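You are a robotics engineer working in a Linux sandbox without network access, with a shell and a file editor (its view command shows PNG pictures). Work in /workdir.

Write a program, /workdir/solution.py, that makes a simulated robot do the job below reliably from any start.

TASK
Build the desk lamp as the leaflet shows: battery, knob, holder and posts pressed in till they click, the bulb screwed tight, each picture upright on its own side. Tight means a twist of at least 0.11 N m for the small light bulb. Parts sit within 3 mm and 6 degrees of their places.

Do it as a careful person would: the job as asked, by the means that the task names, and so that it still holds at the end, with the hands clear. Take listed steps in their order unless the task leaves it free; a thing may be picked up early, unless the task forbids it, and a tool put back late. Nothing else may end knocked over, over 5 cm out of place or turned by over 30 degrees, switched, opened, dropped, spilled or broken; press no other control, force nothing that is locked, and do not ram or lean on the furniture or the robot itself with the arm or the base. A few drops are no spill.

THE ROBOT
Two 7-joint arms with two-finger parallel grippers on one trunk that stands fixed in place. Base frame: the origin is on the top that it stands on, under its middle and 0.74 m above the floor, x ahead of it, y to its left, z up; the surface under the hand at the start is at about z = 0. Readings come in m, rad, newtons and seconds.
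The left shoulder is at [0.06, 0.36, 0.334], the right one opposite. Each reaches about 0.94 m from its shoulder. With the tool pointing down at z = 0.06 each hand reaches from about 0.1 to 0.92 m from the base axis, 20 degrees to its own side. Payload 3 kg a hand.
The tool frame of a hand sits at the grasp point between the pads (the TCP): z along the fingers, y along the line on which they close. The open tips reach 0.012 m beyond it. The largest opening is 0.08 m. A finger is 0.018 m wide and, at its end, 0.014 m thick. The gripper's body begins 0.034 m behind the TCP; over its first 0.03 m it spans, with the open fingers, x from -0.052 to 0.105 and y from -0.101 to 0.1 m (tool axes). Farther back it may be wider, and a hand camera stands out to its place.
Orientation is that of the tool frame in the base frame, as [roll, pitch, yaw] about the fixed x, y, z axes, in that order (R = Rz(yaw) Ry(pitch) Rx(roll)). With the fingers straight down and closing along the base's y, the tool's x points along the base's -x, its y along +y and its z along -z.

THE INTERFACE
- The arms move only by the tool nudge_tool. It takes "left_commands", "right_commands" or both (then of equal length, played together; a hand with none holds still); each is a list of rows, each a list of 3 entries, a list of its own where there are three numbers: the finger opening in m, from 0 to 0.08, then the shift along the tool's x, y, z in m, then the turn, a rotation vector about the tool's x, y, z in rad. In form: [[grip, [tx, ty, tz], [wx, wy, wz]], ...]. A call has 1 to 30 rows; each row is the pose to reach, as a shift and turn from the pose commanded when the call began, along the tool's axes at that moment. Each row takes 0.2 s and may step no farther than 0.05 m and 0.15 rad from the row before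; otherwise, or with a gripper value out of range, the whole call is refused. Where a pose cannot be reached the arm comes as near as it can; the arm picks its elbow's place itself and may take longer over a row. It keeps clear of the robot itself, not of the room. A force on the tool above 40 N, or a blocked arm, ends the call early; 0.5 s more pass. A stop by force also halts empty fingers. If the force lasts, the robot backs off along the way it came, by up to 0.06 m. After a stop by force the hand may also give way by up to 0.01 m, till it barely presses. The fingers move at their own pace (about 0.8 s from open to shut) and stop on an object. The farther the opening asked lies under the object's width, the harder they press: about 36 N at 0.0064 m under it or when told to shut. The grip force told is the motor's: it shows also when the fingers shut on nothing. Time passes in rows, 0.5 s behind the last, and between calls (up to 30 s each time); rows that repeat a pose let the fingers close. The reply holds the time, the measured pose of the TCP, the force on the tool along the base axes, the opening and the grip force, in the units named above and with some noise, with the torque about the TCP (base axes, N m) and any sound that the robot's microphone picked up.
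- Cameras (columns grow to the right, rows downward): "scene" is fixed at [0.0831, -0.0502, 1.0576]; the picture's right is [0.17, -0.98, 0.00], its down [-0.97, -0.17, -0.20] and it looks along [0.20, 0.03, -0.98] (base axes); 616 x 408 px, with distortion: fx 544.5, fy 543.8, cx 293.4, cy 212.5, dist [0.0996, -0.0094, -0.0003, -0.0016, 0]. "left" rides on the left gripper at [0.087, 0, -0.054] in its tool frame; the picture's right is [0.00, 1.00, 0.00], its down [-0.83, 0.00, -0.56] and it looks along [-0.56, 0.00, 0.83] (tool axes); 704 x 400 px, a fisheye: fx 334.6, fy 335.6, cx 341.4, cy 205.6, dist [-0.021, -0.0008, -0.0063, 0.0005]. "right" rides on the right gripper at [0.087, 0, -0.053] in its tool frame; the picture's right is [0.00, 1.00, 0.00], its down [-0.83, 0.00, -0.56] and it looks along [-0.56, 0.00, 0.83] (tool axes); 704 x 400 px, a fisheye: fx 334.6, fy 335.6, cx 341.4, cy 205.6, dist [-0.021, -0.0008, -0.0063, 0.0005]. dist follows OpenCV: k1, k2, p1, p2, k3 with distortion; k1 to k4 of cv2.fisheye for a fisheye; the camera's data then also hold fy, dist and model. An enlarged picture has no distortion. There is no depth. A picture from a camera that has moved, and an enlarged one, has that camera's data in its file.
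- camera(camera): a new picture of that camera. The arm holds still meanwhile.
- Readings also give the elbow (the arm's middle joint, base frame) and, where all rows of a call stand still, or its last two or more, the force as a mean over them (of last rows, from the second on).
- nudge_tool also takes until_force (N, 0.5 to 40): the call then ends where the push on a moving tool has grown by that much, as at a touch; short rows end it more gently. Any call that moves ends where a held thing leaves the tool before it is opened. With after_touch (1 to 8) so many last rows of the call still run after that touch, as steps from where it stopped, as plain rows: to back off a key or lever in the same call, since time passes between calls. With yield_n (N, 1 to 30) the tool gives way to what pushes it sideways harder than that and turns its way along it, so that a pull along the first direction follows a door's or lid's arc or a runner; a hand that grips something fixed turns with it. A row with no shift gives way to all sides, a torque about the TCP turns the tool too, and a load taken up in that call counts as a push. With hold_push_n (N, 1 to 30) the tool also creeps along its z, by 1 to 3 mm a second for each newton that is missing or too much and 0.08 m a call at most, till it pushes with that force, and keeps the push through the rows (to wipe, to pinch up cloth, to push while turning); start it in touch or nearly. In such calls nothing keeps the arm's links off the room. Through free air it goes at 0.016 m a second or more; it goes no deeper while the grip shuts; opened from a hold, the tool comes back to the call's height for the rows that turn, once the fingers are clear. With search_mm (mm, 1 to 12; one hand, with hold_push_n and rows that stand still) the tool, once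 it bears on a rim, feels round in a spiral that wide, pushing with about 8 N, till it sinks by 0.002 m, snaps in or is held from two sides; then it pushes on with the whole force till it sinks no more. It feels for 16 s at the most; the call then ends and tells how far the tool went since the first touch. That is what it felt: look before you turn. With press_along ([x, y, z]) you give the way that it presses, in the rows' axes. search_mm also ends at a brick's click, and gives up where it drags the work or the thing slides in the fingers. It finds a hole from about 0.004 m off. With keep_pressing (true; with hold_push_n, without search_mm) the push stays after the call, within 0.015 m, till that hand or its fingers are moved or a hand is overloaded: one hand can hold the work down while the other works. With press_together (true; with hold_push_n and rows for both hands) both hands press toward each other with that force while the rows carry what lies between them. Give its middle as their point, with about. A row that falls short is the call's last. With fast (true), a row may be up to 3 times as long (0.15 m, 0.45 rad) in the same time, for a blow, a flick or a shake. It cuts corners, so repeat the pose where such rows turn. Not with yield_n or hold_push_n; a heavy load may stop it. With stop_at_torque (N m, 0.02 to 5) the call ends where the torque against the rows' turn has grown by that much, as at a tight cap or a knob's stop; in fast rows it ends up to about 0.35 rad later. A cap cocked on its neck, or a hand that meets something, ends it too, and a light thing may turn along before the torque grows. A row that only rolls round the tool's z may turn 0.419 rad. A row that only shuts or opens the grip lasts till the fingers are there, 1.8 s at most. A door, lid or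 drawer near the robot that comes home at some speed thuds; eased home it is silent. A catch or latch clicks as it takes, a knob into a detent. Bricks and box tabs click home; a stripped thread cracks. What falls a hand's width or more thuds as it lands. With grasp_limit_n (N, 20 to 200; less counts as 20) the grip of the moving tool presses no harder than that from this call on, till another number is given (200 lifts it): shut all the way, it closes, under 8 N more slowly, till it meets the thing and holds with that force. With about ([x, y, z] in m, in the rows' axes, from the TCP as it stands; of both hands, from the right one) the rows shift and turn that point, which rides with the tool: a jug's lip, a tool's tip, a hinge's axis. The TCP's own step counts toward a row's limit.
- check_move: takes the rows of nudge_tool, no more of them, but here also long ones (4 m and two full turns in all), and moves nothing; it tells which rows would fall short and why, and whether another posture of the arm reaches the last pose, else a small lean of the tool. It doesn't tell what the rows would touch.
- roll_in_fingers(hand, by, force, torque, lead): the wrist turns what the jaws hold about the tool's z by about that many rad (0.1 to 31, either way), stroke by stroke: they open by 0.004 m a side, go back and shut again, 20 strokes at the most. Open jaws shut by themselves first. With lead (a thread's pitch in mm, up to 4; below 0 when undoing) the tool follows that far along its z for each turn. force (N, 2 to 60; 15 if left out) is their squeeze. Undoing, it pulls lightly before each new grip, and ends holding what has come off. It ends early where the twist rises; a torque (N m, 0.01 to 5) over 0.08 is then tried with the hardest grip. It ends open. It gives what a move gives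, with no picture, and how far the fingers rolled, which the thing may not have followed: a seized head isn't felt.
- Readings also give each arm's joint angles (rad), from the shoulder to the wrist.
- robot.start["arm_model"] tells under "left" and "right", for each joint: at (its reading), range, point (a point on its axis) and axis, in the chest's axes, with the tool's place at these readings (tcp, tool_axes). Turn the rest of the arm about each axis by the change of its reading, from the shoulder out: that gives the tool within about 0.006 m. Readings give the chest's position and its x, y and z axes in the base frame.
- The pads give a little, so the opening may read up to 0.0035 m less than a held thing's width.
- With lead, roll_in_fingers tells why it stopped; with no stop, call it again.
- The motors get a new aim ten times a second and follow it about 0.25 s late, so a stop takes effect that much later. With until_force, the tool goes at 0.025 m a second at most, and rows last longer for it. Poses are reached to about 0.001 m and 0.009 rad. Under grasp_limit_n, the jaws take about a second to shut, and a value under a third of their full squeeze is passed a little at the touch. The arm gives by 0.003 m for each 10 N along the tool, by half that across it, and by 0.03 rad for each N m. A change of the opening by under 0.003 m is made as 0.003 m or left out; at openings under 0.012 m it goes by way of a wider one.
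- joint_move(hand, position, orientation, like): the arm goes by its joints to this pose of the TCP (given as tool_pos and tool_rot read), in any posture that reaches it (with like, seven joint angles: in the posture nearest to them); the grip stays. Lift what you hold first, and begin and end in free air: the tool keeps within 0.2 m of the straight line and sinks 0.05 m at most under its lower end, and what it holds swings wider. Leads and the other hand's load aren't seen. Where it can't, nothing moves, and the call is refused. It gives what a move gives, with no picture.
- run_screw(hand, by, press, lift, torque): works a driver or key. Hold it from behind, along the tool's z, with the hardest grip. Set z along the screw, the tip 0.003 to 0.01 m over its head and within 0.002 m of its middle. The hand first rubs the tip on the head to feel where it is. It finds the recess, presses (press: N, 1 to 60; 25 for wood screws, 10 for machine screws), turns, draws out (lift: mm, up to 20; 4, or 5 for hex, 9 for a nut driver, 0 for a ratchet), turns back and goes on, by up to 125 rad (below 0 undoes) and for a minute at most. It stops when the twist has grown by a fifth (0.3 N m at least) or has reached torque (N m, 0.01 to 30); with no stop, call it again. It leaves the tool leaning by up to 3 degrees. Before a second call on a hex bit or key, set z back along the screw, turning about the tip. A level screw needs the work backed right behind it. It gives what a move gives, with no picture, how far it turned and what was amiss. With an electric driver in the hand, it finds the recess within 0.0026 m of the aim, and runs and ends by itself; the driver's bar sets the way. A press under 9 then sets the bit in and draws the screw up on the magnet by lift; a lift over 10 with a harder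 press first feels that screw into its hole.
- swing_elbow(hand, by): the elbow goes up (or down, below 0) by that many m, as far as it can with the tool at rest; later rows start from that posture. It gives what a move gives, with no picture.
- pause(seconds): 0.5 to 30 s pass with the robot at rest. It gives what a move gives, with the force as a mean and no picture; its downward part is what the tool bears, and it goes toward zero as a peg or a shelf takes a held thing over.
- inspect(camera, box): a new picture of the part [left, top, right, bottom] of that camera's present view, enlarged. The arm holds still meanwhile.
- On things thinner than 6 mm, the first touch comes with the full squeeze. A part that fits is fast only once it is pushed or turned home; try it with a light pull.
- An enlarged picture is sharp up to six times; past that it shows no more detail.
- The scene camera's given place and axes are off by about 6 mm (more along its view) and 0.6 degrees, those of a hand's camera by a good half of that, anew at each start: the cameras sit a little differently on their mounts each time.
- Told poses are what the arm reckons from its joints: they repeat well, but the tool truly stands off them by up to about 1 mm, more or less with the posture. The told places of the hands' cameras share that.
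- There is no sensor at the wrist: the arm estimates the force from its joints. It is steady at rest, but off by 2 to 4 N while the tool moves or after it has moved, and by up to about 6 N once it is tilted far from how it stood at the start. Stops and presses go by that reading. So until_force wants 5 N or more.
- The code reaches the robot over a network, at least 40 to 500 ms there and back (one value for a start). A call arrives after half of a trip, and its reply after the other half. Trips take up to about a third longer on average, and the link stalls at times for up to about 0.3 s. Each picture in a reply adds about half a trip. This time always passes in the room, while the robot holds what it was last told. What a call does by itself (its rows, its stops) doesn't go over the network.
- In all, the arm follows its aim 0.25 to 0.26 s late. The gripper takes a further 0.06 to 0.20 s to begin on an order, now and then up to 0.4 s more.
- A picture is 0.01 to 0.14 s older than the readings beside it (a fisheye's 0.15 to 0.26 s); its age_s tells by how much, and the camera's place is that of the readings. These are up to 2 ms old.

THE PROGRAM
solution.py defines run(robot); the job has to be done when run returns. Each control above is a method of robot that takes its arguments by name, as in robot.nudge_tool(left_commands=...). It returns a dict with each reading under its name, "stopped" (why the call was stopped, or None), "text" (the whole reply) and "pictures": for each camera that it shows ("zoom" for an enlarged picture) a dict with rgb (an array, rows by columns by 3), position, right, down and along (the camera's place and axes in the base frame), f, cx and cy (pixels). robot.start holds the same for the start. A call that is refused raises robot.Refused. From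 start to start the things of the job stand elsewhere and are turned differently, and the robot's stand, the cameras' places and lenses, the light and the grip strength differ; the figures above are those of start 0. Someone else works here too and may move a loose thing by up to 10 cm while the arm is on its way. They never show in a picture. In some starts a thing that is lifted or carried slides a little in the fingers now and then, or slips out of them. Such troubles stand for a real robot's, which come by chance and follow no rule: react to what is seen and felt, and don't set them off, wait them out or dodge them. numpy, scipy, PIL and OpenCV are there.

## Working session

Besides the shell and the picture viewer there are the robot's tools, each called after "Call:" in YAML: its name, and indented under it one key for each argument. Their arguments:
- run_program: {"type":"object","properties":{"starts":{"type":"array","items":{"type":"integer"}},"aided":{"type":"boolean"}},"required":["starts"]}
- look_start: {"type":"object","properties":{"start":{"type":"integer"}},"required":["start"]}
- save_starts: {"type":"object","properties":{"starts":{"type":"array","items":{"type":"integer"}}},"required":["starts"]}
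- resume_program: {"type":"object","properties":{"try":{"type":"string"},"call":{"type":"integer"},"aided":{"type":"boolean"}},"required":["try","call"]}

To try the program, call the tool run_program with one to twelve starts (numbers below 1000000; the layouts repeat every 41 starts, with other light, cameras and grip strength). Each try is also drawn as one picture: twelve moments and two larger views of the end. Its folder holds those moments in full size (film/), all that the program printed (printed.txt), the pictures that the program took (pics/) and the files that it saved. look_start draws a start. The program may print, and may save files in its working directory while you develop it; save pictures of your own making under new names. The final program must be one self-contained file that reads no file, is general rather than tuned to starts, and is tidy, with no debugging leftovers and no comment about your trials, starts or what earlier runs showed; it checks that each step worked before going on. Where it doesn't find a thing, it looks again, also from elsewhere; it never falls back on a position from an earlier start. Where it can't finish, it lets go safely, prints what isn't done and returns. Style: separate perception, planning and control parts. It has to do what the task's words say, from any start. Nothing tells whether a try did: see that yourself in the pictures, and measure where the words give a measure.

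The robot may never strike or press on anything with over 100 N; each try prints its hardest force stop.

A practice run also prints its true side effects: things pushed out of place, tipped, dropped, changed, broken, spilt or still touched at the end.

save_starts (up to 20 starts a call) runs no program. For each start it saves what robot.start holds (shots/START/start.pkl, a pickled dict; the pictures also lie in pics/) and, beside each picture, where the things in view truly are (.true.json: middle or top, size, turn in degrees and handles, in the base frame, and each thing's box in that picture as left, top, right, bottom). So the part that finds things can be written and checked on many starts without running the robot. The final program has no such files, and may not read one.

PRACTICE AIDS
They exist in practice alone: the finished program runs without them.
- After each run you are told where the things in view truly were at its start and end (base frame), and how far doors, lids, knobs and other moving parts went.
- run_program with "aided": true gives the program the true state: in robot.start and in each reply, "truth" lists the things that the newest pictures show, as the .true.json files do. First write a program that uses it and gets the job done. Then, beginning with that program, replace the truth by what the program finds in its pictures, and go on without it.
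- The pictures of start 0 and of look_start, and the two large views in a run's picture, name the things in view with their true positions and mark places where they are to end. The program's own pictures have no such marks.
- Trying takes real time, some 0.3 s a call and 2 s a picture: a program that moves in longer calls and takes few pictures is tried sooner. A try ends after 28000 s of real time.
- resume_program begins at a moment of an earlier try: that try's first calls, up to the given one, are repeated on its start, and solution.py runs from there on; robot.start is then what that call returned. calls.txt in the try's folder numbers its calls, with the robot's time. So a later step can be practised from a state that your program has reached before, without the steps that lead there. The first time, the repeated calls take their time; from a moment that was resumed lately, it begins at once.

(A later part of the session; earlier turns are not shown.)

```bash
cd /workdir/dev; cat p9_build.py
```

```text
# ======================================================================================
# Control: building the lamp
# ======================================================================================

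TOUCH = 8.0


class Fitting:
    """One attempt to make a held part fast in its seat."""

    PRESS, TIGHT, LEAD, THREAD = 32.0, 0.11, 2.8 * MM, 5 * math.pi
    HOME, MOUTHS = 2.0 * MM, {"click": 1.3 * MM, "screw": 4 * MM, "slide": 5 * MM, "loose": 5 * MM}
    PECKS = 0.8 * MM * np.array([(0, 0), (0, 1), (0, -1), (1, 0), (-1, 0), (0, 2), (0, -2), (0, 0)])

    def __init__(self, crew, scout, part, reach):
        self.crew, self.scout, self.part, self.reach = crew, scout, part, reach
        self.world, self.arm = crew.world, crew.arms[reach.hand]
        self.seat = inv(self.world.things["base"].pose) @ reach.pose
        self.aside = (0.0, 0.0)
        self.clicks_before, self.turned, self.fast, self.tool = crew.link.clicks, 0.0, False, reach.tool

    @property
    def place(self):
        return self.world.things["base"].pose @ self.seat

    @property
    def proud(self):
        return (inv(self.place) @ self.arm.held.pose)[2, 3]

    @property
    def on_rim(self):
        return self.proud > self.part.entry - self.MOUTHS[self.part.fit] and not self.clicked

    @property
    def clicked(self):
        return self.crew.link.clicks > self.clicks_before

    def over(self, height):
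        """The tool pose that holds the part at a height over its seat, or a little aside of it."""
        x, y = self.aside
        return shift(z=height) @ self.place @ shift(x + self.part.draw / 3, y) @ inv(self.arm.load.pose)

    def gauge_panel(self):
        """Measures a panel where its lower end, which is hard to tell from the base's wood, shows against the table.

        Seen edge on, it shows that it has slid, but not how far: that takes a look from the side."""
        near = max(np.array([(35.5, 0, 3), (-35.5, 0, 3)]) * MM, key=lambda end: apply(self.arm.load.pose, end)[0])
        self.arm.glide(self.crew.tactics.backdrop(self.reach, apply(self.arm.load.pose, near)))
        before = self.arm.load.middle
        self.scout.gauge(self.arm.hand)
        if np.linalg.norm(self.arm.load.middle - before) > 0.003:
            self.scout.gauge_across(self.arm.hand)
        self.arm.glide(self.reach.before, 0.015)

    def line_up(self):
        """Brings the part to just over its seat; False if a close look shows that the reach has to be planned anew."""
        arm, part = self.arm, self.part
        self.crew.travel(arm.hand, self.reach.posture)
        if part.fit == "slide":
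            self.gauge_panel()
        for height in (0.016, 0.008):
            self.scout.locate(arm.hand, "base")
            if part.fit != "slide":
                self.scout.gauge(arm.hand)
            distance, angle = gap(self.over(self.reach.short), self.reach.tool)
            if distance > 0.008 or angle > 0.1:
                return False
            if arm.steer(self.over(part.entry + height), until_force=TOUCH):
                arm.rise(0.02)
                raise Setback(f"the {part.name} met something over its seat")
        return True

    def lower(self):
        """Lowers the part till it bears: slowly through the mouth and over the last stretch."""
        entry, end = self.part.entry, self.reach.short - 0.002
        heights = [*np.arange(entry + 0.001, entry - 0.004, -0.0012), *np.arange(entry - 0.005, 0.012, -0.008),
                   *np.arange(min(entry - 0.005, 0.01), end, -0.002), end]
        for _ in range(3):
            rest = [self.over(height) for height in heights if height < self.proud or height == end]
            if not self.arm.play(rest, until_force=TOUCH) or self.part.fit != "slide" or self.on_rim or self.proud < self.HOME:
                return

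    def hook_in(self):
        """Dips one long edge of the battery into its narrow clip, brings it up against that side and rights it there."""
        def tilted(side, across, height, lean):
            edge = shift(y=side * BATTERY.high[1])
            return (self.place @ shift(self.part.draw / 3, side * across * MM, self.part.entry + height * MM)
                    @ edge @ turn(x=-side * lean) @ inv(edge) @ inv(self.arm.load.pose))

        steps = [(-2, 6, 0.1), (-2, 5, 0.2), *[(-2, height, 0.2) for height in (3, 1, -0.5, -2, -2)],
                 *[(across, -2, 0.2) for across in (-1, 0, 1, 1.5, 1.5)], *[(1.5, -2, lean) for lean in (0.15, 0.1, 0.05, 0)]]
        paths = {side: np.array([tilted(side, *step) for step in steps]) for side in (1, -1)}
        rooms = {side: self.crew.planner.hand_room(path, hand_spheres(self.arm.width)).min() for side, path in paths.items()}
        side = max(rooms, key=rooms.get)
        if rooms[side] > 0:
            self.arm.play(paths[side], until_force=2 * TOUCH)
            self.world.move("base", shift(*side * 1.0 * MM * self.place[:3, 1]) @ self.world.things["base"].pose)
            self.arm.steer(self.over(self.proud))
            self.lower()

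    def find_mouth(self):
        """Lowers the part; as long as it lands on the rim, lifts it and tries a little aside."""
        for x, y in self.PECKS:
            if not self.on_rim:
                return
            self.aside = (2 * x if self.part.fit == "slide" else x, y)
            self.arm.home_in(self.over(self.part.entry + 0.002), self.arm.load.pose[:3, 3])
            self.lower()

    def draw_back(self, distance):
        if distance:
            self.arm.glide(shift(*-distance * self.place[:3, 0]) @ self.arm.aim, 0.001)

    def insert(self, second_way):
        """Lowers the part and presses what has to click; the second way is to rub round on the rim for the way in."""
        arm, fit, short = self.arm, self.part.fit, self.reach.short
        if self.part.shape is BATTERY and not second_way:
            self.hook_in()
        self.find_mouth()
        if second_way and fit in ("click", "loose") and self.on_rim:
            arm.play([arm.aim] * 5, hold_push_n=12.0, search_mm=2.5, press_along=(-arm.pose[2, :3]).tolist())
        if fit == "click" and not self.clicked:
            arm.relax()
            self.draw_back(self.part.draw)
            arm.glide(shift(z=short - 0.012 - self.proud) @ arm.aim, 0.0015, until_force=self.PRESS * (0.6 if short else 1))
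        arm.relax()
        if fit in ("click", "loose") and not self.clicked:
            self.scout.gauge(arm.hand)
        if self.on_rim or self.proud > 0.05:
            arm.rise(self.part.entry + 0.012 - self.proud)
            raise Setback(f"the {self.part.name} didn't go in")

    def release(self):
        self.tool, self.fast = self.arm.aim, self.part.fit in ("slide", "loose") or self.part.fit == "click" and self.clicked
        self.world.put(self.part.name, Thing(self.part.shape, self.place), "base")
        self.arm.let_go(self.reach.grasp.opening, shift(z=0.06) @ self.tool)

    def over_globe(self, height=0.0):
        """The tool pose, upright and turned as the hand is now, from which the bulb is screwed."""
        x, y, z = apply(self.place, (0, 0, 0.048 + height))
        return flat_pose(x, y, yaw_of(self.arm.pose @ FINGERS_DOWN), z) @ FINGERS_DOWN

    def come_to_globe(self, height=0.0):
        if self.arm.steer(self.over_globe(height), until_force=2 * TOUCH):
            self.arm.rise(0.05)
            raise Setback("the fingers don't get round the bulb")

    def straddle_globe(self):
        """Brings the open fingers round the globe and back to where a stroke begins; returns that stroke's length."""
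        first, length, blocked = self.crew.tactics.stroke(self.arm.hand, self.arm.joints, self.over_globe(), self.arm.grip)
        self.come_to_globe(0.08 * blocked)
        with suppress(OutOfReach):
            self.arm.glide(self.over_globe(0.08 * blocked) @ turn(z=first))
        self.come_to_globe()
        return length

    def screw(self):
        """Runs the bulb down its thread, then tightens it under a push that keeps the light base from turning along."""
        arm, stopped, firm = self.arm, False, 0
        arm.grip = 0.05
        arm.steer(self.over_globe(0.04))
        while not stopped and (free_run := self.THREAD - 1.2 - self.turned) > 0.1:
            rolled, stopped = arm.roll(min(self.straddle_globe(), free_run), self.TIGHT, self.LEAD)
            self.turned += rolled
        for _ in range(14):
            angle = min(self.straddle_globe(), 0.37)
            firm = firm + 1 if arm.wring(angle, squeeze=28.0, push=13.0) > 2 * self.TIGHT else 0
            self.turned += angle
            self.fast = firm >= (1 if self.turned > self.THREAD + 0.2 else 4)
            if self.fast:
                break
        arm.rise(0.06)

    def press_home(self):
        """Presses a part that is all but in its seat down with a fingertip."""
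        arm, tool = self.arm, self.tool
        tip = np.array([np.clip(-0.3 * tool[2, 0], -0.009, 0.009), 0.005, 0.012])
        on_top = shift(*apply(self.place, (self.part.draw, 0, self.part.shape.high[2])) - apply(tool, tip)) @ tool
        arm.steer(shift(z=0.04) @ on_top)
        arm.set_grip(0.0)
        arm.steer(shift(z=-0.002) @ on_top, until_force=TOUCH)
        self.draw_back(2 * self.part.draw)
        arm.steer(shift(z=-0.014) @ arm.aim, 0.002, until_force=self.PRESS if self.part.fit == "click" else 12.0)
        arm.rise(0.05)
        arm.set_grip(0.04)
        self.fast = self.clicked

    def make_sure(self):
        """Screws or presses the part home unless it is fast, and looks at it in its seat; tells whether it is home."""
        arm, part = self.arm, self.part
        for _ in range(3):
            if not self.fast:
                self.crew.return_to(arm.hand, shift(z=0.06) @ self.tool, self.reach.posture)
                self.scout.locate(arm.hand, "base")
                self.screw() if part.fit == "screw" else self.press_home()
            self.scout.locate(arm.hand, "base")
            proud = self.scout.confirm(arm.hand, part.name)
            down = proud < self.HOME or self.turned > 0.9 * self.THREAD
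            if {"click": self.clicked, "screw": self.fast and down}.get(part.fit, down):
                return True
            self.fast = False
        self.world.put(part.name, Thing(part.shape, shift(z=proud) @ self.place))
        return False


class Builder:
    """Brings part after part from where it lies to its seat."""

    PATIENCE, STEPS_A_PART, FUMBLES = 16, 60, 4

    def __init__(self, robot):
        self.crew = Crew(robot)
        self.scout = Scout(self.crew)
        self.world, self.tactics, self.arms = self.crew.world, self.crew.tactics, self.crew.arms
        self.to_do, self.source, self.berths, self.fitting = list(STEPS), None, {}, None
        self.fumbles = self.snatches = 0

    @property
    def holder(self):
        """The arm that holds a part, or None."""
        return next((arm for arm in self.arms.values() if arm.part), None)

    def close_on(self, arm, part, grasp, pose):
        """Goes straight in to the grasp, shuts the fingers and makes sure that the part is between them.

        For the thin edges of a panel that lies flat, the fingertips go on down till they touch."""
        tool = pose @ grasp.pose
        arm.grip = grasp.opening
        if arm.steer(tool @ shift(z=-0.035), until_force=TOUCH) or arm.steer(tool, 0.003, until_force=TOUCH):
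            if gap(arm.pose, tool)[0] > (0.008 if grasp.rough else 0.0025):
                arm.glide(arm.aim @ shift(z=-0.04))
                raise Lost(part.name, "or something else was in the fingers' way")
            arm.steer(arm.pose @ shift(z=-0.3 * MM))
        elif part.fit == "slide" and grasp.width > 0.06:
            arm.glide(shift(z=-0.005) @ tool, 0.001, until_force=TOUCH)
            arm.relax()
        arm.shut()
        if not max(0.0 if grasp.rough else grasp.width - 0.0036, arm.EMPTY) < arm.width < grasp.width + 0.002:
            arm.let_go(grasp.opening, tool @ shift(z=-0.06))
            raise Lost(part.name, "didn't come to lie between the fingers")
        in_hand = inv(arm.pose) @ pose
        in_hand[1, 3] -= apply(in_hand, grasp.pose[:3, 3])[1]
        arm.hold(part, in_hand)

    def pick(self, part, reach):
        """Picks the part up, unless a close look shows that the reach has to be planned anew."""
        arm = self.arms[reach.hand]
        self.crew.travel(reach.hand, reach.posture)
        arm.set_grip(reach.grasp.gape)
        self.scout.locate(reach.hand, part.name)
        pose = self.world.things[part.name].pose
        distance, angle = gap(pose @ reach.grasp.pose, reach.tool)
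        if distance < 0.005 and angle < 0.1 and self.tactics.feasible([replace(reach, pose=pose)], [part.name]):
            self.close_on(arm, part, reach.grasp, pose)
            self.source, self.fumbles = (pose, self.world.carriers[part.name]), 0
            self.world.take(part.name)
            arm.rise(0.045, 0.012)

    def snatch(self, part, reach):
        """Picks the part up by a rough grasp, after which it has to be laid down and looked at anew."""
        arm, self.snatches = self.arms[reach.hand], self.snatches + 1
        self.crew.travel(reach.hand, reach.posture)
        arm.set_grip(reach.grasp.opening)
        self.close_on(arm, part, reach.grasp, reach.pose)
        self.source, self.fumbles = None, self.FUMBLES
        self.world.take(part.name)
        arm.glide(shift(z=0.01) @ arm.aim, 0.005)
        arm.glide(arm.aim @ shift(z=-0.04), 0.012)

    def drag(self, part, reach, pull):
        """Draws a part along the table under the shut fingertips; after that it has to be looked at anew."""
        arm, self.snatches = self.arms[reach.hand], 0
        self.crew.travel(reach.hand, reach.posture)
        arm.set_grip(0.0)
        arm.steer(shift(z=0.008) @ reach.tool, until_force=TOUCH)
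        if arm.steer(shift(z=-0.008) @ reach.tool, 0.002, until_force=TOUCH):
            arm.glide(shift(*pull) @ arm.aim, 0.0035, hold_push_n=TOUCH, press_along=(-arm.pose[2, :3]).tolist())
        arm.rise(0.06)
        arm.set_grip(arm.WIDE)
        self.world.astray.add(part.name)

    def put_down(self, part, reach):
        arm = self.arms[reach.hand]
        self.crew.travel(reach.hand, reach.posture)
        self.scout.gauge(reach.hand)
        if gap(reach.pose @ inv(arm.load.pose), reach.pose @ reach.grasp.pose)[0] > 0.004:
            return
        arm.steer(shift(z=reach.short - 0.5 * MM) @ reach.pose @ inv(arm.load.pose), until_force=6.0)
        put_back = self.source and reach.pose is self.source[0]
        self.world.put(part.name, Thing(part.shape, reach.pose), self.source[1] if put_back else None)
        arm.let_go(reach.grasp.opening, arm.aim @ shift(z=-0.06))
        arm.set_grip(reach.grasp.gape)
        if self.fumbles >= self.FUMBLES:
            self.world.astray.add(part.name)
        else:
            self.scout.locate(reach.hand, part.name)
        self.fumbles = 0

    def hand_over(self, part, give, take):
        giver, taker = self.arms[give.hand], self.arms[take.hand]
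        self.crew.travel(give.hand, give.posture)
        giver.steer(give.tool)
        self.crew.travel(take.hand, take.posture, alone=False)
        taker.set_grip(take.grasp.gape)
        self.scout.gauge(give.hand)
        view = self.crew.look(take.hand, grown(giver.held, 0.008))
        pose, match = in_fingers(view, giver.held, giver.pose, IN_OTHER_HAND)
        pose = pose if match > 0.3 else giver.held.pose
        distance, angle = gap(pose @ take.grasp.pose, take.tool)
        giver.load.pose = inv(giver.pose) @ pose
        if distance < 0.008 and angle < 0.12 and self.tactics.clearance(giver.grasp, take.grasp) > 2 * MM:
            self.close_on(taker, part, take.grasp, pose)
            giver.let_go(give.grasp.opening, giver.aim @ shift(z=-0.06))

    def seat(self, part, reach):
        """Lines the part up over its seat, lowers it in and lets go."""
        fitting = Fitting(self.crew, self.scout, part, reach)
        self.fitting, self.berths["base"] = fitting, fitting.seat
        if fitting.line_up():
            fitting.insert(second_way=self.fumbles % 2 == 1)
            fitting.release()

    def slide(self, move):
        """Pushes or tows a thing along the table, unless a close look shows that it stands elsewhere."""
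        name, reach, way = move.name, move.reach, unit(move.by)
        arm, slack = self.arms[reach.hand], 0.0 if move.towed else self.tactics.PUSH_GAP
        self.crew.travel(reach.hand, reach.posture)
        arm.set_grip(arm.WIDE)
        self.scout.locate(reach.hand, name)
        thing = self.world.things[name]
        tool = thing.pose @ reach.grasp.pose
        if gap(tool, reach.tool)[0] > 0.005:
            return
        if name != "base":
            self.tactics.origins.setdefault(name, thing.middle)
        arm.set_grip(reach.grasp.opening)
        if arm.steer(shift(z=0.03) @ tool, until_force=TOUCH) or arm.steer(tool, 0.005, until_force=TOUCH):
            arm.rise(0.06)
            raise Setback(f"the fingers don't get down to the {name}")
        if move.towed:
            arm.shut()
        blocked = arm.glide(shift(*move.by + slack * way) @ arm.aim, 0.004, until_force=20.0)
        distance = max((arm.pose - tool)[:3, 3] @ way - slack, 0.0)
        self.world.move(name, shift(*distance * way) @ thing.pose)
        arm.let_go(reach.grasp.opening, shift(*-0.7 * slack * way) @ arm.aim)
        arm.rise(0.06)
        arm.set_grip(arm.WIDE)
        self.world.astray.add(name)
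        if blocked:
            raise Setback(f"the {name} doesn't slide freely")

    def way_down(self, arm, finals):
        """A reach that lays the arm's load down: where it can be taken further, or back, or at least on a free place."""
        load = arm.part, arm.hand, arm.grasp
        return (self.tactics.resting_place(*load, finals) or self.source and cheapest(self.tactics.laying(*load, [self.source[0]]))
                or self.tactics.last_resort(*load))

    def way_out(self, part):
        """A step that gets a loose part out of an awkward place: a snatch, or a drag where snatches don't do it."""
        snatch = self.tactics.snatch(part)
        if (not snatch or self.snatches > 1) and (drag := self.tactics.dragging(part)):
            return self.drag, part, *drag
        return snatch and (self.snatch, part, snatch)

    def way_to_get(self, part, finals):
        """The next step toward holding a part: a proper pick, or else something that makes one possible."""
        pick = self.tactics.pick(part, self.world.things[part.name].pose, finals).reach
        loose = any(finals.values()) and not self.world.carriers[part.name]
        if loose and (not pick or self.fumbles >= self.FUMBLES) and (way := self.way_out(part)):
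            return way
        if pick:
            return self.pick, part, pick
        return (move := self.tactics.making_room(part)) and (self.slide, move)

    def way_on(self, part, arm, finals):
        """The next step with a held part; after too many setbacks with one grasp, it is laid down for a new one."""
        if self.fumbles < self.FUMBLES:
            if ways := self.tactics.seatings(part, arm.hand, [arm.grasp]):
                return self.seat, part, min(ways, key=lambda way: way.cost + 0.7 * joint_span(arm.joints, way.posture))
            if meeting := self.tactics.meeting(part, arm.hand, arm.grasp, finals):
                return self.hand_over, part, *meeting
        return (reach := self.way_down(arm, finals)) and (self.put_down, part, reach)

    def advance(self, part):
        """Takes the part one step toward its seat, and notes the reaches of a step that fails."""
        finals = self.tactics.final_grasps(part)
        if not (plan := self.way_on(part, self.holder, finals) if self.holder else self.way_to_get(part, finals)):
            raise DeadEnd(f"there is no way on with the {part.name}")
        step, *arguments = plan
        try:
            step(*arguments)
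        except Setback as setback:
            failures = self.tactics.barred if isinstance(setback, OutOfReach) else self.tactics.tried
            failures += [each.reach if isinstance(each, Move) else each for each in arguments if isinstance(each, (Move, Reach))]
            raise

    def is_seated(self, part):
        return self.world.carriers.get(part.name) == "base"

    def fit(self, part):
        """Works at one part till it is seated; looks over the table again when things go astray or setbacks pile up."""
        self.tactics.tried, self.tactics.barred, self.berths, self.fumbles, self.snatches = [], [], {}, 0, 0
        if carrier := self.world.carriers[part.name]:
            self.berths[carrier] = inv(self.world.things[carrier].pose) @ self.world.things[part.name].pose
        setbacks, doubtful = 0, False
        for _ in range(self.STEPS_A_PART):
            try:
                if self.world.astray or doubtful:
                    doubtful = False
                    self.scout.recover(part, self.berths)
                if not self.is_seated(part):
                    self.advance(part)
                elif self.fitting.make_sure():
                    return
                else:
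                    raise Setback(f"the {part.name} stands proud")
            except Setback as setback:
                print(f"Setback: {setback}")
                setbacks += setback.weight
                self.fumbles += 1
                doubtful = setbacks % 4 == 3 or isinstance(setback, DeadEnd)
                if isinstance(setback, Lost) and not (self.holder and setback.name == part.name):
                    self.world.astray.add(setback.name)
                if setbacks >= self.PATIENCE:
                    break
        raise Setback(f"the {part.name} couldn't be fitted")

    def arrange(self, next_move):
        """Makes the moves that `next_move` asks for, looking over the table after each."""
        for _ in range(5):
            try:
                if self.world.astray:
                    self.scout.resurvey()
                if not (move := next_move()):
                    return
                self.tactics.tried.append(move.reach)
                self.slide(move)
            except Setback as setback:
                print(f"Setback: {setback}")
                if isinstance(setback, Lost):
                    self.world.astray.add(setback.name)

    def build(self):
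        for attempts_left in (2, 1, 0):
            try:
                self.scout.survey()
                break
            except Setback as setback:
                print(f"Setback: {setback}")
                if not attempts_left:
                    raise
        self.arrange(self.tactics.better_site)
        while self.to_do:
            self.fit(self.to_do[0])
            self.to_do.pop(0)

    def withdraw(self):
        """Lays down whatever is still held, puts back what was moved aside, and takes both hands clear."""
        for _ in range(3):
            with suppress(Setback):
                if (arm := self.holder) and (reach := self.way_down(arm, self.tactics.final_grasps(arm.part))):
                    self.put_down(arm.part, reach)
        if arm := self.holder:
            with suppress(Setback):
                arm.glide(shift(z=-arm.pose[2, 3]) @ arm.aim, until_force=6.0)
            with suppress(Setback):
                arm.let_go(arm.WIDE, shift(z=0.06) @ arm.aim)
        self.arrange(self.tactics.way_back)
        for name in self.tactics.out_of_place():
            print(f"The {name} couldn't be put back.")
        for hand in 2 * HANDS:
            with suppress(Setback):
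                self.crew.park(hand)


def run(robot):
    builder = Builder(robot)
    try:
        builder.build()
        print("The lamp is built.")
    except Exception as trouble:
        print(f"Stopped: {trouble}. Not fitted: {', '.join(part.name for part in builder.to_do)}.")
    builder.withdraw()
```

```bash
cd /workdir/dev; cat p7_control.py; cat p8_scout.py
```

```text
# ======================================================================================
# Control: moving the arms and taking pictures
# ======================================================================================

class Setback(Exception):
    """A step didn't work; it may be tried again. `weight` is how much patience it takes."""
    weight = 1


class Lost(Setback):
    """The named thing isn't where it was believed to be."""

    def __init__(self, name, how="isn't where it was"):
        super().__init__(f"the {name} {how}")
        self.name = name


class DeadEnd(Setback):
    """A search from all sides, or for any way on, has come to nothing."""
    weight = 4


class OutOfReach(Setback):
    """An arm couldn't follow its rows."""


class Link:
    """The connection to the robot, with its latest readings and the number of clicks heard so far."""

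    def __init__(self, robot):
        self.robot, self.reading = robot, robot.start
        self.at_rest, self.clicks = True, 0

    def act(self, control, **arguments):
        try:
            reply = getattr(self.robot, control)(**arguments)
        except self.robot.Refused as refusal:
            raise Setback(f"{control} was refused: {refusal}") from refusal
        self.reading = {**self.reading, **reply}
        self.at_rest = control in ("pause", "inspect")
        self.clicks += any(sound in str(reply.get("heard")) for sound in ("snap", "click"))
        return reply

    def rest(self):
        if not self.at_rest:
            self.act("pause", seconds=0.5)


class Arm:
    """One arm. `aim` is the tool pose from which the robot counts its rows.

    `part` is what it holds, and `load` that part's shape and pose in the tool frame."""

    WIDE, EMPTY, NO_LIMIT = 0.08, 1.0 * MM, 200

    def __init__(self, link, hand, chain):
        self.link, self.hand, self.chain = link, hand, chain
        self.aim, self.grip = self.pose, self.WIDE
        self.part, self.load, self.held_width = None, None, 0.0

    def read(self, name):
        return self.link.reading[f"{self.hand}_{name}"]

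    @property
    def pose(self):
        pose = shift(*self.read("tool_pos"))
        pose[:3, :3] = Rotation.from_euler("xyz", self.read("tool_rot")).as_matrix()
        return pose

    @property
    def joints(self):
        return np.array(self.read("joint angles"))

    @property
    def width(self):
        return self.read("grip_width")

    @property
    def held(self):
        """The load in the room's frame."""
        return Thing(self.load.shape, self.pose @ self.load.pose)

    @property
    def grasp(self):
        return Grasp(inv(self.load.pose), self.width)

    @property
    def bulk(self):
        balls = hand_spheres(self.width)
        return balls if self.load is None else np.vstack([balls, thing_spheres(self.load)])

    @property
    def fingers(self):
        return [Thing(FINGER, self.pose @ turn(z=side) @ shift(y=self.width / 2)) for side in (0, math.pi)]

    def hold(self, part, pose):
        self.part, self.load, self.held_width = part, Thing(part.shape, pose), self.width

    def forget_load(self):
        self.part = self.load = None

    def check_load(self):
        """Makes sure that what was held is still between the fingers."""
        if self.part and self.width < max(self.held_width - 0.003, self.EMPTY):
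            self.link.act("pause", seconds=1.0)
            self.held_width, name = self.width, self.part.name
            if self.width < self.EMPTY:
                self.forget_load()
                raise Lost(name, "slipped out of the fingers")

    def _moved(self, reply, goal, options=()):
        fell_short = "out of reach" in reply["text"]
        self.aim = self.pose if reply["stopped"] or fell_short or "hold_push_n" in options else goal
        self.check_load()
        if fell_short:
            raise OutOfReach(f"the {self.hand} arm fell short")
        if reply["stopped"] and not options:
            raise Setback(reply["stopped"])

    def play(self, poses, **options):
        """Runs the tool through the poses, one row each; tells whether it stopped short, as one of the options asks."""
        for first in range(0, len(poses), 30):
            batch = poses[first:first + 30]
            steps = [step_of(inv(self.aim) @ pose) for pose in batch]
            rows = [[self.grip, step[:3].tolist(), step[3:].tolist()] for step in steps]
            reply = self.link.act("nudge_tool", **{f"{self.hand}_commands": rows}, **options)
            self._moved(reply, batch[-1], options)
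            if reply["stopped"]:
                return True
        return False

    def glide(self, goal, step=0.025, **options):
        """Takes the tool straight to a pose, by `step` a row."""
        move = step_of(inv(self.aim) @ goal)
        count = max(1, math.ceil(np.linalg.norm(move[:3]) / step), math.ceil(np.linalg.norm(move[3:]) / 0.1))
        return self.play([self.aim @ step_pose(move * k / count) for k in range(1, count + 1)], **options)

    def rise(self, height, step=0.025):
        self.glide(shift(z=height) @ self.aim, step)

    def steer(self, goal, step=0.025, **options):
        """Glides from where the tool is measured to be, which takes out what it lags behind its aim."""
        self.link.rest()
        self.aim = self.pose
        return self.glide(goal, step, **options)

    def home_in(self, goal, tip):
        """Comes down onto a pose from just over it, again and again, till a point that rides with the tool stands true."""
        self.steer(shift(z=0.006) @ goal)
        for _ in range(4):
            self.play([shift(z=height) @ goal for height in (0.006, 0.006, 0.006, 0.003, 0.0)])
            self.link.rest()
            miss = (apply(self.pose, tip) - apply(goal, tip)) * (1, 1, 0)
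            if np.linalg.norm(miss) < 0.35 * MM:
                return
            self.aim = shift(*0.7 * miss) @ self.aim

    def relax(self):
        """Takes off whatever push the tool is left with."""
        self.link.rest()
        self.glide(self.pose)

        self.grip = float(np.clip(opening, 0, self.WIDE))
        self.play([self.aim])

    def shut(self):
        """Shuts the fingers on something; once more if they wedge, so that the robot stops them and gives way."""
        for _ in range(2):
            with suppress(Setback):
                self.set_grip(0.0)
                break
        self.link.rest()

    def let_go(self, opening, away):
        self.forget_load()
        self.set_grip(opening)
        self.glide(away)

    def roll(self, angle, twist, lead):
        """Turns what stands between the open fingers along a thread; returns how far, and whether the twist rose."""
        reply = self.link.act("roll_in_fingers", hand=self.hand, by=angle, torque=twist, lead=lead / MM)
        self.aim, self.grip = self.pose, self.width
        if reply["stopped"] and "twist" not in reply["stopped"]:
            raise Setback(reply["stopped"])
        return reply["fingers rolled"], bool(reply["stopped"])

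    def wring(self, angle, squeeze, push):
        """Turns what stands between the open fingers while bearing down on it; returns the twist that was left."""
        opening, self.grip = self.grip, 0.0
        self.play([self.aim], grasp_limit_n=squeeze)
        self.play([self.aim @ turn(z=angle * share) for share in (0, 0, 0, 0, 0, 0.25, 0.5, 0.75, 1)], hold_push_n=push)
        loaded, self.grip = self.read("torque")[2], opening
        self.play([self.aim], grasp_limit_n=self.NO_LIMIT)
        return loaded - self.read("torque")[2]

    def swing(self, stops):
        """Goes by the joints through the postures, in legs short enough to stay on the planned way."""
        for stop in stops:
            start = self.joints
            legs = math.ceil(joint_span(start, stop) / 0.85)
            for q in np.linspace(start, stop, legs + 1)[1:]:
                goal = self.chain.tool_at(q)[0]
                try:
                    reply = self.link.act("joint_move", hand=self.hand, position=goal[:3, 3].tolist(), like=q.tolist(),
                                          orientation=Rotation.from_matrix(goal[:3, :3]).as_euler("xyz").tolist())
                except Setback as refusal:
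                    self.glide(shift(z=0.03) @ self.aim @ shift(z=-0.02), until_force=10.0)
                    raise OutOfReach(str(refusal)) from refusal
                self._moved(reply, goal)


class Eye:
    """A hand's camera. `mount` is its pose in the tool frame, put right by calibration."""

    def __init__(self, link, arm):
        self.link, self.arm = link, arm
        self.lens = link.robot.start["pictures"][arm.hand]
        told = shift(*self.lens["position"])
        told[:3, :3] = Rotation.from_matrix(np.c_[self.lens["right"], self.lens["down"], self.lens["along"]]).as_matrix()
        self.mount, self.balance = inv(arm.pose) @ told, None

    def box_round(self, points, margin):
        """The part of the fisheye picture that shows the points (camera frame), with a margin in px."""
        lens, across = self.lens, np.linalg.norm(points[:, :2], axis=1, keepdims=True)
        angle = np.arctan2(across, points[:, 2:])
        bent = angle * (1 + sum(k * angle ** (2 * n + 2) for n, k in enumerate(lens["dist"])))
        pixels = points[:, :2] / np.maximum(across, 1e-9) * bent * (lens["f"], lens["fy"]) + (lens["cx"], lens["cy"])
        size = np.array(lens["rgb"].shape[1::-1])
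        low = np.clip(pixels.min(0) - margin, size * (0.15, 0), size * (0.85, 1) - 60)
        high = np.clip(pixels.max(0) + margin, low + 60, size * (0.85, 1))
        return [int(v) for v in (*low, *high)]

    def snap(self, points, other):
        """A view of the given points of the room, or a wide one; the other arm's hand may be in the way."""
        self.link.rest()
        pose = self.arm.pose @ self.mount
        seen = box(1.4, 1.4, (1, 1)) if points is None else apply(inv(pose), points)
        picture = self.link.act("inspect", camera=self.arm.hand, box=self.box_round(seen, 12))["pictures"]["zoom"]
        view = View(picture, pose, self.balance, [*self.arm.fingers, *other.fingers, Thing(PALM, other.pose)])
        self.balance = view.balance
        return view


class Crew:
    """Both arms with their cameras, and what they know of the room."""

    BUMP = 10.0

    def __init__(self, robot):
        self.link = Link(robot)
        chains = {hand: Chain(robot.start, hand) for hand in HANDS}
        self.arms = {hand: Arm(self.link, hand, chains[hand]) for hand in HANDS}
        self.eyes = {hand: Eye(self.link, self.arms[hand]) for hand in HANDS}
        self.world = World([chain.shoulder for chain in chains.values()])
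        self.planner = Planner(self.world, chains)
        self.tactics = Tactics(self.planner)

    def body(self, hand):
        return self.planner.body(hand, self.arms[hand].joints, self.arms[hand].bulk)[0]

    def travel(self, hand, posture, alone=True):
        """Takes an arm to a posture along a free route; with `alone`, the other arm is parked first."""
        arm, other = self.arms[hand], self.arms[OTHER[hand]]
        if alone:
            self.park(other.hand)
        if np.abs(arm.joints - posture).max() < 0.04:
            return
        route = self.planner.route(hand, arm.joints, posture, arm.bulk, self.body(other.hand))
        if route is None:
            raise Setback(f"the {hand} arm finds no free way")
        if route.rise:
            arm.rise(route.rise, 0.03)
        arm.swing(route.stops)
        if route.fall and arm.glide(shift(z=-route.fall) @ arm.aim, until_force=self.BUMP):
            arm.rise(0.04)
            raise Setback(f"the {hand} hand met something on its way down")

    def return_to(self, hand, tool, posture):
        """Takes the tool to a pose in free air: straight if it is near, else by way of a posture near that pose."""
        distance, angle = gap(self.arms[hand].pose, tool)
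        if distance > 0.06 or angle > 0.1:
            self.travel(hand, posture)
        self.arms[hand].steer(tool)

    def park(self, hand):
        self.travel(hand, self.planner.homes[hand], alone=False)

    def look(self, hand, points=None):
        view = self.eyes[hand].snap(points, self.arms[OTHER[hand]])
        for arm in self.arms.values():
            arm.check_load()
        return view

    def vantages(self, hand, cameras, alone=True):
        other = None if alone else self.body(OTHER[hand])
        return self.tactics.vantages(hand, cameras, self.eyes[hand].mount, self.arms[hand].bulk, other)


# ======================================================================================
# Control: looking round, and keeping track of things
# ======================================================================================

UNSURVEYED = Shape(Solid(box((100, 800), 1100, (0, 270))),
                   bulk=[box((100, 560), 1100, (0, 135)), box((560, 800), 1100, (0, 270))])
LOOSE = {"base": BASE, "stand": FULL_STAND, "rack": FULL_RACK, "roof": ROOF,
         "battery": BATTERY, "knob": KNOB, "holder": HOLDER, "bulb": BULB}
# Hand, the place that it looks at, and the azimuth and slant of its view.
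SURVEYS = [
    [("right", (0.33, -0.25), 0.0, 0.0), ("right", (0.43, -0.05), 0.0, 0.2),
     ("left", (0.43, 0.1), 0.0, 0.2), ("left", (0.33, 0.33), 0.0, 0.0)],
    [("left", (0.2, 0.1), -1.6, 0.3), ("right", (0.2, -0.1), 1.6, 0.3),
     ("right", (0.42, -0.3), -1.2, 0.4), ("left", (0.42, 0.3), 1.2, 0.4), ("left", (0.35, 0.62), 0.0, 0.0)]]


class Scout:
    """Takes the cameras to where they are needed and puts what they show into the world."""

    def __init__(self, crew):
        self.crew, self.world = crew, crew.world

    def wide_views(self, survey):
        """Views of the table from high up; a hand that holds something leaves its share to the other."""
        views = []
        for hand, (x, y), azimuth, slant in survey:
            hand = OTHER[hand] if self.crew.arms[hand].part else hand
            cameras = [camera_pose((x, y, 0), distance, azimuth + more, slant)
                       for distance in (0.55, 0.5) for more in (0, 0.4, -0.4)]
            for _, _, posture in self.crew.vantages(hand, cameras)[:1]:
                self.crew.travel(hand, posture)
                views.append(self.crew.look(hand))
        return views

    def search_table(self, shapes, needed):
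        """Looks for the named shapes, from more sides if a needed one is missing; returns those found and the views."""
        views, found = [], {}
        for survey in SURVEYS:
            views += self.wide_views(survey)
            found |= find_things(views, {n: s for n, s in shapes.items() if n not in found}, list(found.values()))
            if not (missing := [name for name in needed if name not in found]):
                return found, views
        raise DeadEnd(f"not found: {', '.join(missing)}")

    def survey(self):
        """Calibrates the cameras on the lamp's base, then finds everything on the table."""
        self.world.put("unsurveyed", Thing(UNSURVEYED, np.eye(4)))
        for arm in self.crew.arms.values():
            arm.glide(shift(-0.05, 0, max(0.42 - arm.pose[2, 3], 0)) @ arm.aim, 0.045)
        base = self.search_table({"base": BASE}, ["base"])[0]["base"]
        for hand in HANDS:
            base = self.calibrate(hand, base)
        found, views = self.search_table(LOOSE, LOOSE)
        for name, thing in found.items():
            self.world.put(name, Thing(thing.shape.kind, thing.pose))
        for name, place in zip(POST_NAMES, STAND_PLACES):
            self.world.put(name, Thing(POST, found["stand"].pose @ shift(*np.array(place) * MM)), "stand")
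        if not self.note_room(views):
            self.note_room(views + self.wide_views(SURVEYS[1]))
        self.read_rack()
        self.world.take("unsurveyed")

    def note_room(self, views):
        """Notes how far the table goes and where the leaflet stands; tells whether the views show the leaflet."""
        self.world.right_wall = min(right_edge(views) + 0.005, self.world.right_wall)
        if leaflet := find_leaflet(views):
            self.world.put("leaflet", leaflet)
        return leaflet is not None

    def resurvey(self):
        """Looks over the table again, for the loose things that have gone astray or been moved; returns the views."""
        world = self.world
        shapes = {name: shape if name == "rack" else world.whole(name).shape
                  for name, shape in LOOSE.items() if name in world.things and not world.carriers[name]}
        found, views = self.search_table(shapes, world.astray & shapes.keys())
        for name, thing in found.items():
            before = world.things[name]
            end_for_end = name == "rack" and thing.pose[:3, 0] @ before.pose[:3, 0] < 0
            pose = thing.pose @ turn(z=math.pi * end_for_end)
            if name in world.astray or np.linalg.norm(apply(pose, before.shape.corners) - before.corners, axis=1).min() > 0.008:
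                world.move(name, pose)
        self.note_room(views)
        world.astray &= {part.name for part in STEPS} - world.things.keys()
        return views

    def recover(self, part, berths):
        """Looks over the table again, and for the part at hand if that has gone astray.

        `berths` are the places that it may have fallen into, as poses in their carriers' frames."""
        world = self.world
        last_seen = [world.things[part.name]] if part.name in world.things else []
        if part.name in world.astray:
            world.take(part.name)
        views = self.resurvey()
        if part.name in world.astray and not self.in_berth(part, berths):
            self.track_down(part, views, last_seen)
        world.astray.clear()

    def in_berth(self, part, berths):
        """Looks whether a lost part stands in one of its berths; each is struck off as it is looked at."""
        while berths:
            carrier, local = berths.popitem()
            thing, others = Thing(part.shape, self.world.things[carrier].pose @ local), self.world.others()
            for view in self.close_views(thing, (0.55, 0.55)):
                pose, match = in_seat(view, thing, others, LODGED)
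                near = np.linalg.norm((pose - thing.pose)[:2, 3]) < 0.008
                if near and match > 0.35 and marks_shown(view, Thing(part.shape, pose), others) > -0.5:
                    wedged = gap(pose, thing.pose)[1] > 0.15
                    self.world.put(part.name, *((Thing(part.shape, pose), None) if wedged else (thing, carrier)))
                    return True
        return False

    def track_down(self, part, views, guesses):
        """Follows up the guesses and what wide views show of a lost part, and last of all looks into the lamp."""
        best, lamp = Find(0.0, None), self.world.things["base"].pose @ shift(0, LAMP_AXIS_Y * MM, 0.06)
        for survey, more in (([], []), (SURVEYS[1], [Thing(part.shape, lamp @ shift(*-part.shape.middle))])):
            found = clues(self.wide_views(survey) or views, part.shape, self.world.others(), [] if survey else guesses)
            for lead in [lead for lead in found if self.world.is_open(lead.middle)][:4] + more:
                best = max(best, self.make_out(lead), key=lambda find: find.score)
                if best.score > 0.55:
                    break
            if best.score > 0.35:
                return self.world.put(part.name, best.thing)
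        raise DeadEnd(f"the {part.name} isn't to be found")

    def make_out(self, lead):
        """How a lost part lies near a lead; if that isn't where the cameras were aimed, it is looked at once more."""
        find = Find(0.0, lead)
        for _ in range(2):
            lead, views = find.thing, list(self.close_views(find.thing, (0.05, 0.65, 0.65, 0.65)))
            find = study(views, lead, self.world.others()) if views else find
            if find.score < 0.2 or np.linalg.norm(find.thing.middle - lead.middle) < 0.02:
                break
        return find if self.world.is_open(find.thing.middle) else Find(0.0, lead)

    def close_views(self, thing, slants, taken=()):
        """Yields a view of a thing at each slant, from sides that differ from each other and from the cameras `taken`."""
        for slant in slants:
            cameras = [camera_pose(thing.middle, 0.2 + thing.shape.radius + farther, azimuth, slant + more)
                       for azimuth in np.arange(-3, 3.2, 0.4) for farther, more in ((0, 0), (0.06, -0.2))]
            options = [(cost + 3 * self.crew.tactics.hidden_share(camera[:3, 3], thing) + 5 * camera[2, 3]
                        - 2 * min([0.8] + [np.linalg.norm(camera[:3, 2] - other[:3, 2]) for other in taken]), hand, posture)
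                       for hand in HANDS for cost, camera, posture in self.crew.vantages(hand, cameras)]
            for _, hand, posture in sorted(options, key=lambda option: option[0])[:1]:
                self.crew.travel(hand, posture)
                view = self.crew.look(hand, grown(thing, 0.025))
                taken = [*taken, view.pose]
                yield view

    def calibrate(self, hand, base):
        """Views the base from several sides and corrects the camera's mount by it; returns the base as measured."""
        cameras = [camera_pose(base.middle, distance, azimuth, slant) for azimuth in np.arange(-3, 3.2, 0.4)
                   for distance, slant in ((0.3, 0.05), (0.3, 0.35), (0.33, 0.6))]
        vantages, views = self.crew.vantages(hand, cameras), []
        for count in (4, 3, 3):
            chosen = []
            for _ in range(min(count, len(vantages))):
                taken = [view.pose for view in views] + [camera for _, camera, _ in chosen]
                novelty = [min([gap(camera, c)[1] + 5 * gap(camera, c)[0] for c in taken], default=0) - 1.5 * cost
                           for cost, camera, _ in vantages]
                chosen.append(vantages.pop(int(np.argmax(novelty))))
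            for _, _, posture in sorted(chosen, key=lambda vantage: vantage[2][6]):
                self.crew.travel(hand, posture)
                views.append(self.crew.look(hand, base.corners))
            if result := calibrate(views, base):
                self.crew.eyes[hand].mount = self.crew.eyes[hand].mount @ result[0]
                return Thing(BASE, result[1])
        raise Setback(f"the {hand} camera can't be calibrated")

    def read_rack(self):
        """Looks at the panels' faces to tell which is which."""
        rack, views = self.world.things["rack"], []
        cameras = [camera_pose(rack.middle, 0.42, yaw_of(rack.pose) + side + more, slant)
                   for side in (-math.pi / 2, math.pi / 2) for more in (0, 0.35, -0.35) for slant in (0.5, 0.75)]
        options = [(cost + camera[2, 3] * 5, hand, posture) for hand in HANDS
                   for cost, camera, posture in self.crew.vantages(hand, cameras)]
        for _, hand, posture in sorted(options, key=lambda option: option[0])[:4]:
            self.crew.travel(hand, posture)
            views.append(self.crew.look(hand, rack.corners))
            rack = Thing(RACK, refine(views, rack, rack.pose, NEARLY, 0.005)[0])
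            if panels := panels_in(rack, views):
                self.world.put("rack", rack)
                for name, thing in panels.items():
                    self.world.put(name, thing, "rack")
                return
        raise Setback("the panels can't be told apart")

    def locate(self, hand, name):
        """Measures, from where the hand is, a thing that should be near its known pose."""
        world, arm = self.world, self.crew.arms[hand]
        name = "rack" if world.carriers[name] == "rack" else name
        if name in ("base", "rack"):
            world.move(name, flat_pose(*world.things[name].pose[:2, 3], yaw_of(world.things[name].pose)))
        with_it = POST_NAMES if name == "base" and set(POST_NAMES) <= set(world.riders(name)) else []
        thing = joined(*[world.things[each] for each in (name, *with_it)])
        blockers = world.others(name, *with_it) + ([arm.held] if arm.part else [])
        pose, match = settle(self.crew.look(hand, thing.corners), thing, NEARLY, 0.004, blockers)
        if match < 0.55 and thing.shape in STANCES and not world.carriers[name] and name != "rack":
            view = self.crew.look(hand, thing.middle + box(*[0.1 + thing.shape.radius] * 2, 0.02))
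            find = spot(view, thing.shape, thing.middle, 0.06, blockers)
            if find.score > 0.5:
                closer = settle(self.crew.look(hand, find.thing.corners), find.thing, NEARLY, 0.003, blockers)
                pose, match = closer if closer[1] > match else (pose, match)
        if match < 0.3:
            raise Lost(name)
        world.move(name, pose)

    def gauge(self, hand):
        """Measures how the hand's load sits in its fingers; if it can't be made out, looks whether it has swung far round."""
        arm = self.crew.arms[hand]
        view = self.crew.look(hand, grown(arm.held, 0.004 + 0.2 * arm.load.shape.radius))
        pose, match = in_fingers(view, arm.held, arm.pose)
        if match < 0.45:
            swung = [Thing(arm.load.shape, arm.pose @ turn(y=0.4 * k) @ arm.load.pose) for k in (-3, -2, -1, 1, 2, 3)]
            view = self.crew.look(hand, np.vstack([thing.corners for thing in swung]))
            other = max((in_fingers(view, thing, arm.pose) for thing in swung), key=lambda fit: fit[1])
            pose, match = other if other[1] > max(match + 0.15, 0.45) else (pose, match)
        if match > 0.3:
            arm.load.pose = inv(arm.pose) @ pose

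    def gauge_across(self, hand):
        """Measures a hand's load with the other hand's camera, which can see it from the pads' side."""
        arm, other = self.crew.arms[hand], OTHER[hand]
        cameras = [camera_pose(arm.held.middle, 0.28, yaw_of(arm.pose) + side + more, slant)
                   for side in (-math.pi / 2, math.pi / 2) for more in (0, 0.5, -0.5, 1, -1) for slant in (0.8, 1.1)]
        for _, _, posture in sorted(self.crew.vantages(other, cameras, alone=False), key=lambda vantage: vantage[0])[:1]:
            self.crew.travel(other, posture, alone=False)
            pose, match = in_fingers(self.crew.look(other, grown(arm.held, 0.03)), arm.held, arm.pose, IN_OTHER_HAND)
            self.crew.park(other)
            if match > 0.4:
                thing = Thing(arm.load.shape, pose)
                pose, _ = refine([self.crew.look(hand, grown(thing, 0.01))], thing, arm.pose, IN_HAND, 0.002)
                arm.load.pose = inv(arm.pose) @ pose

    def confirm(self, hand, name):
        """Makes sure that a part that was let go is in its seat; returns by how much its highest corner stands proud."""
        thing, others = self.world.things[name], self.world.others(name)
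        first = self.crew.look(hand, grown(thing, 0.012))
        for view in itertools.chain([first], self.close_views(thing, (0.5, 0.5), [first.pose])):
            pose, match = in_seat(view, thing, others)
            off = inv(thing.pose) @ pose
            if match > 0.35 and np.linalg.norm(off[:2, 3]) < 0.0025 and gap(thing.pose, pose)[1] < 0.1:
                return off[2, 3] + max(0.0, lean_of(off) - 0.02) * np.linalg.norm(thing.shape.high[:2])
        self.world.take(name)
        raise Lost(name, "doesn't stand at its seat")
```

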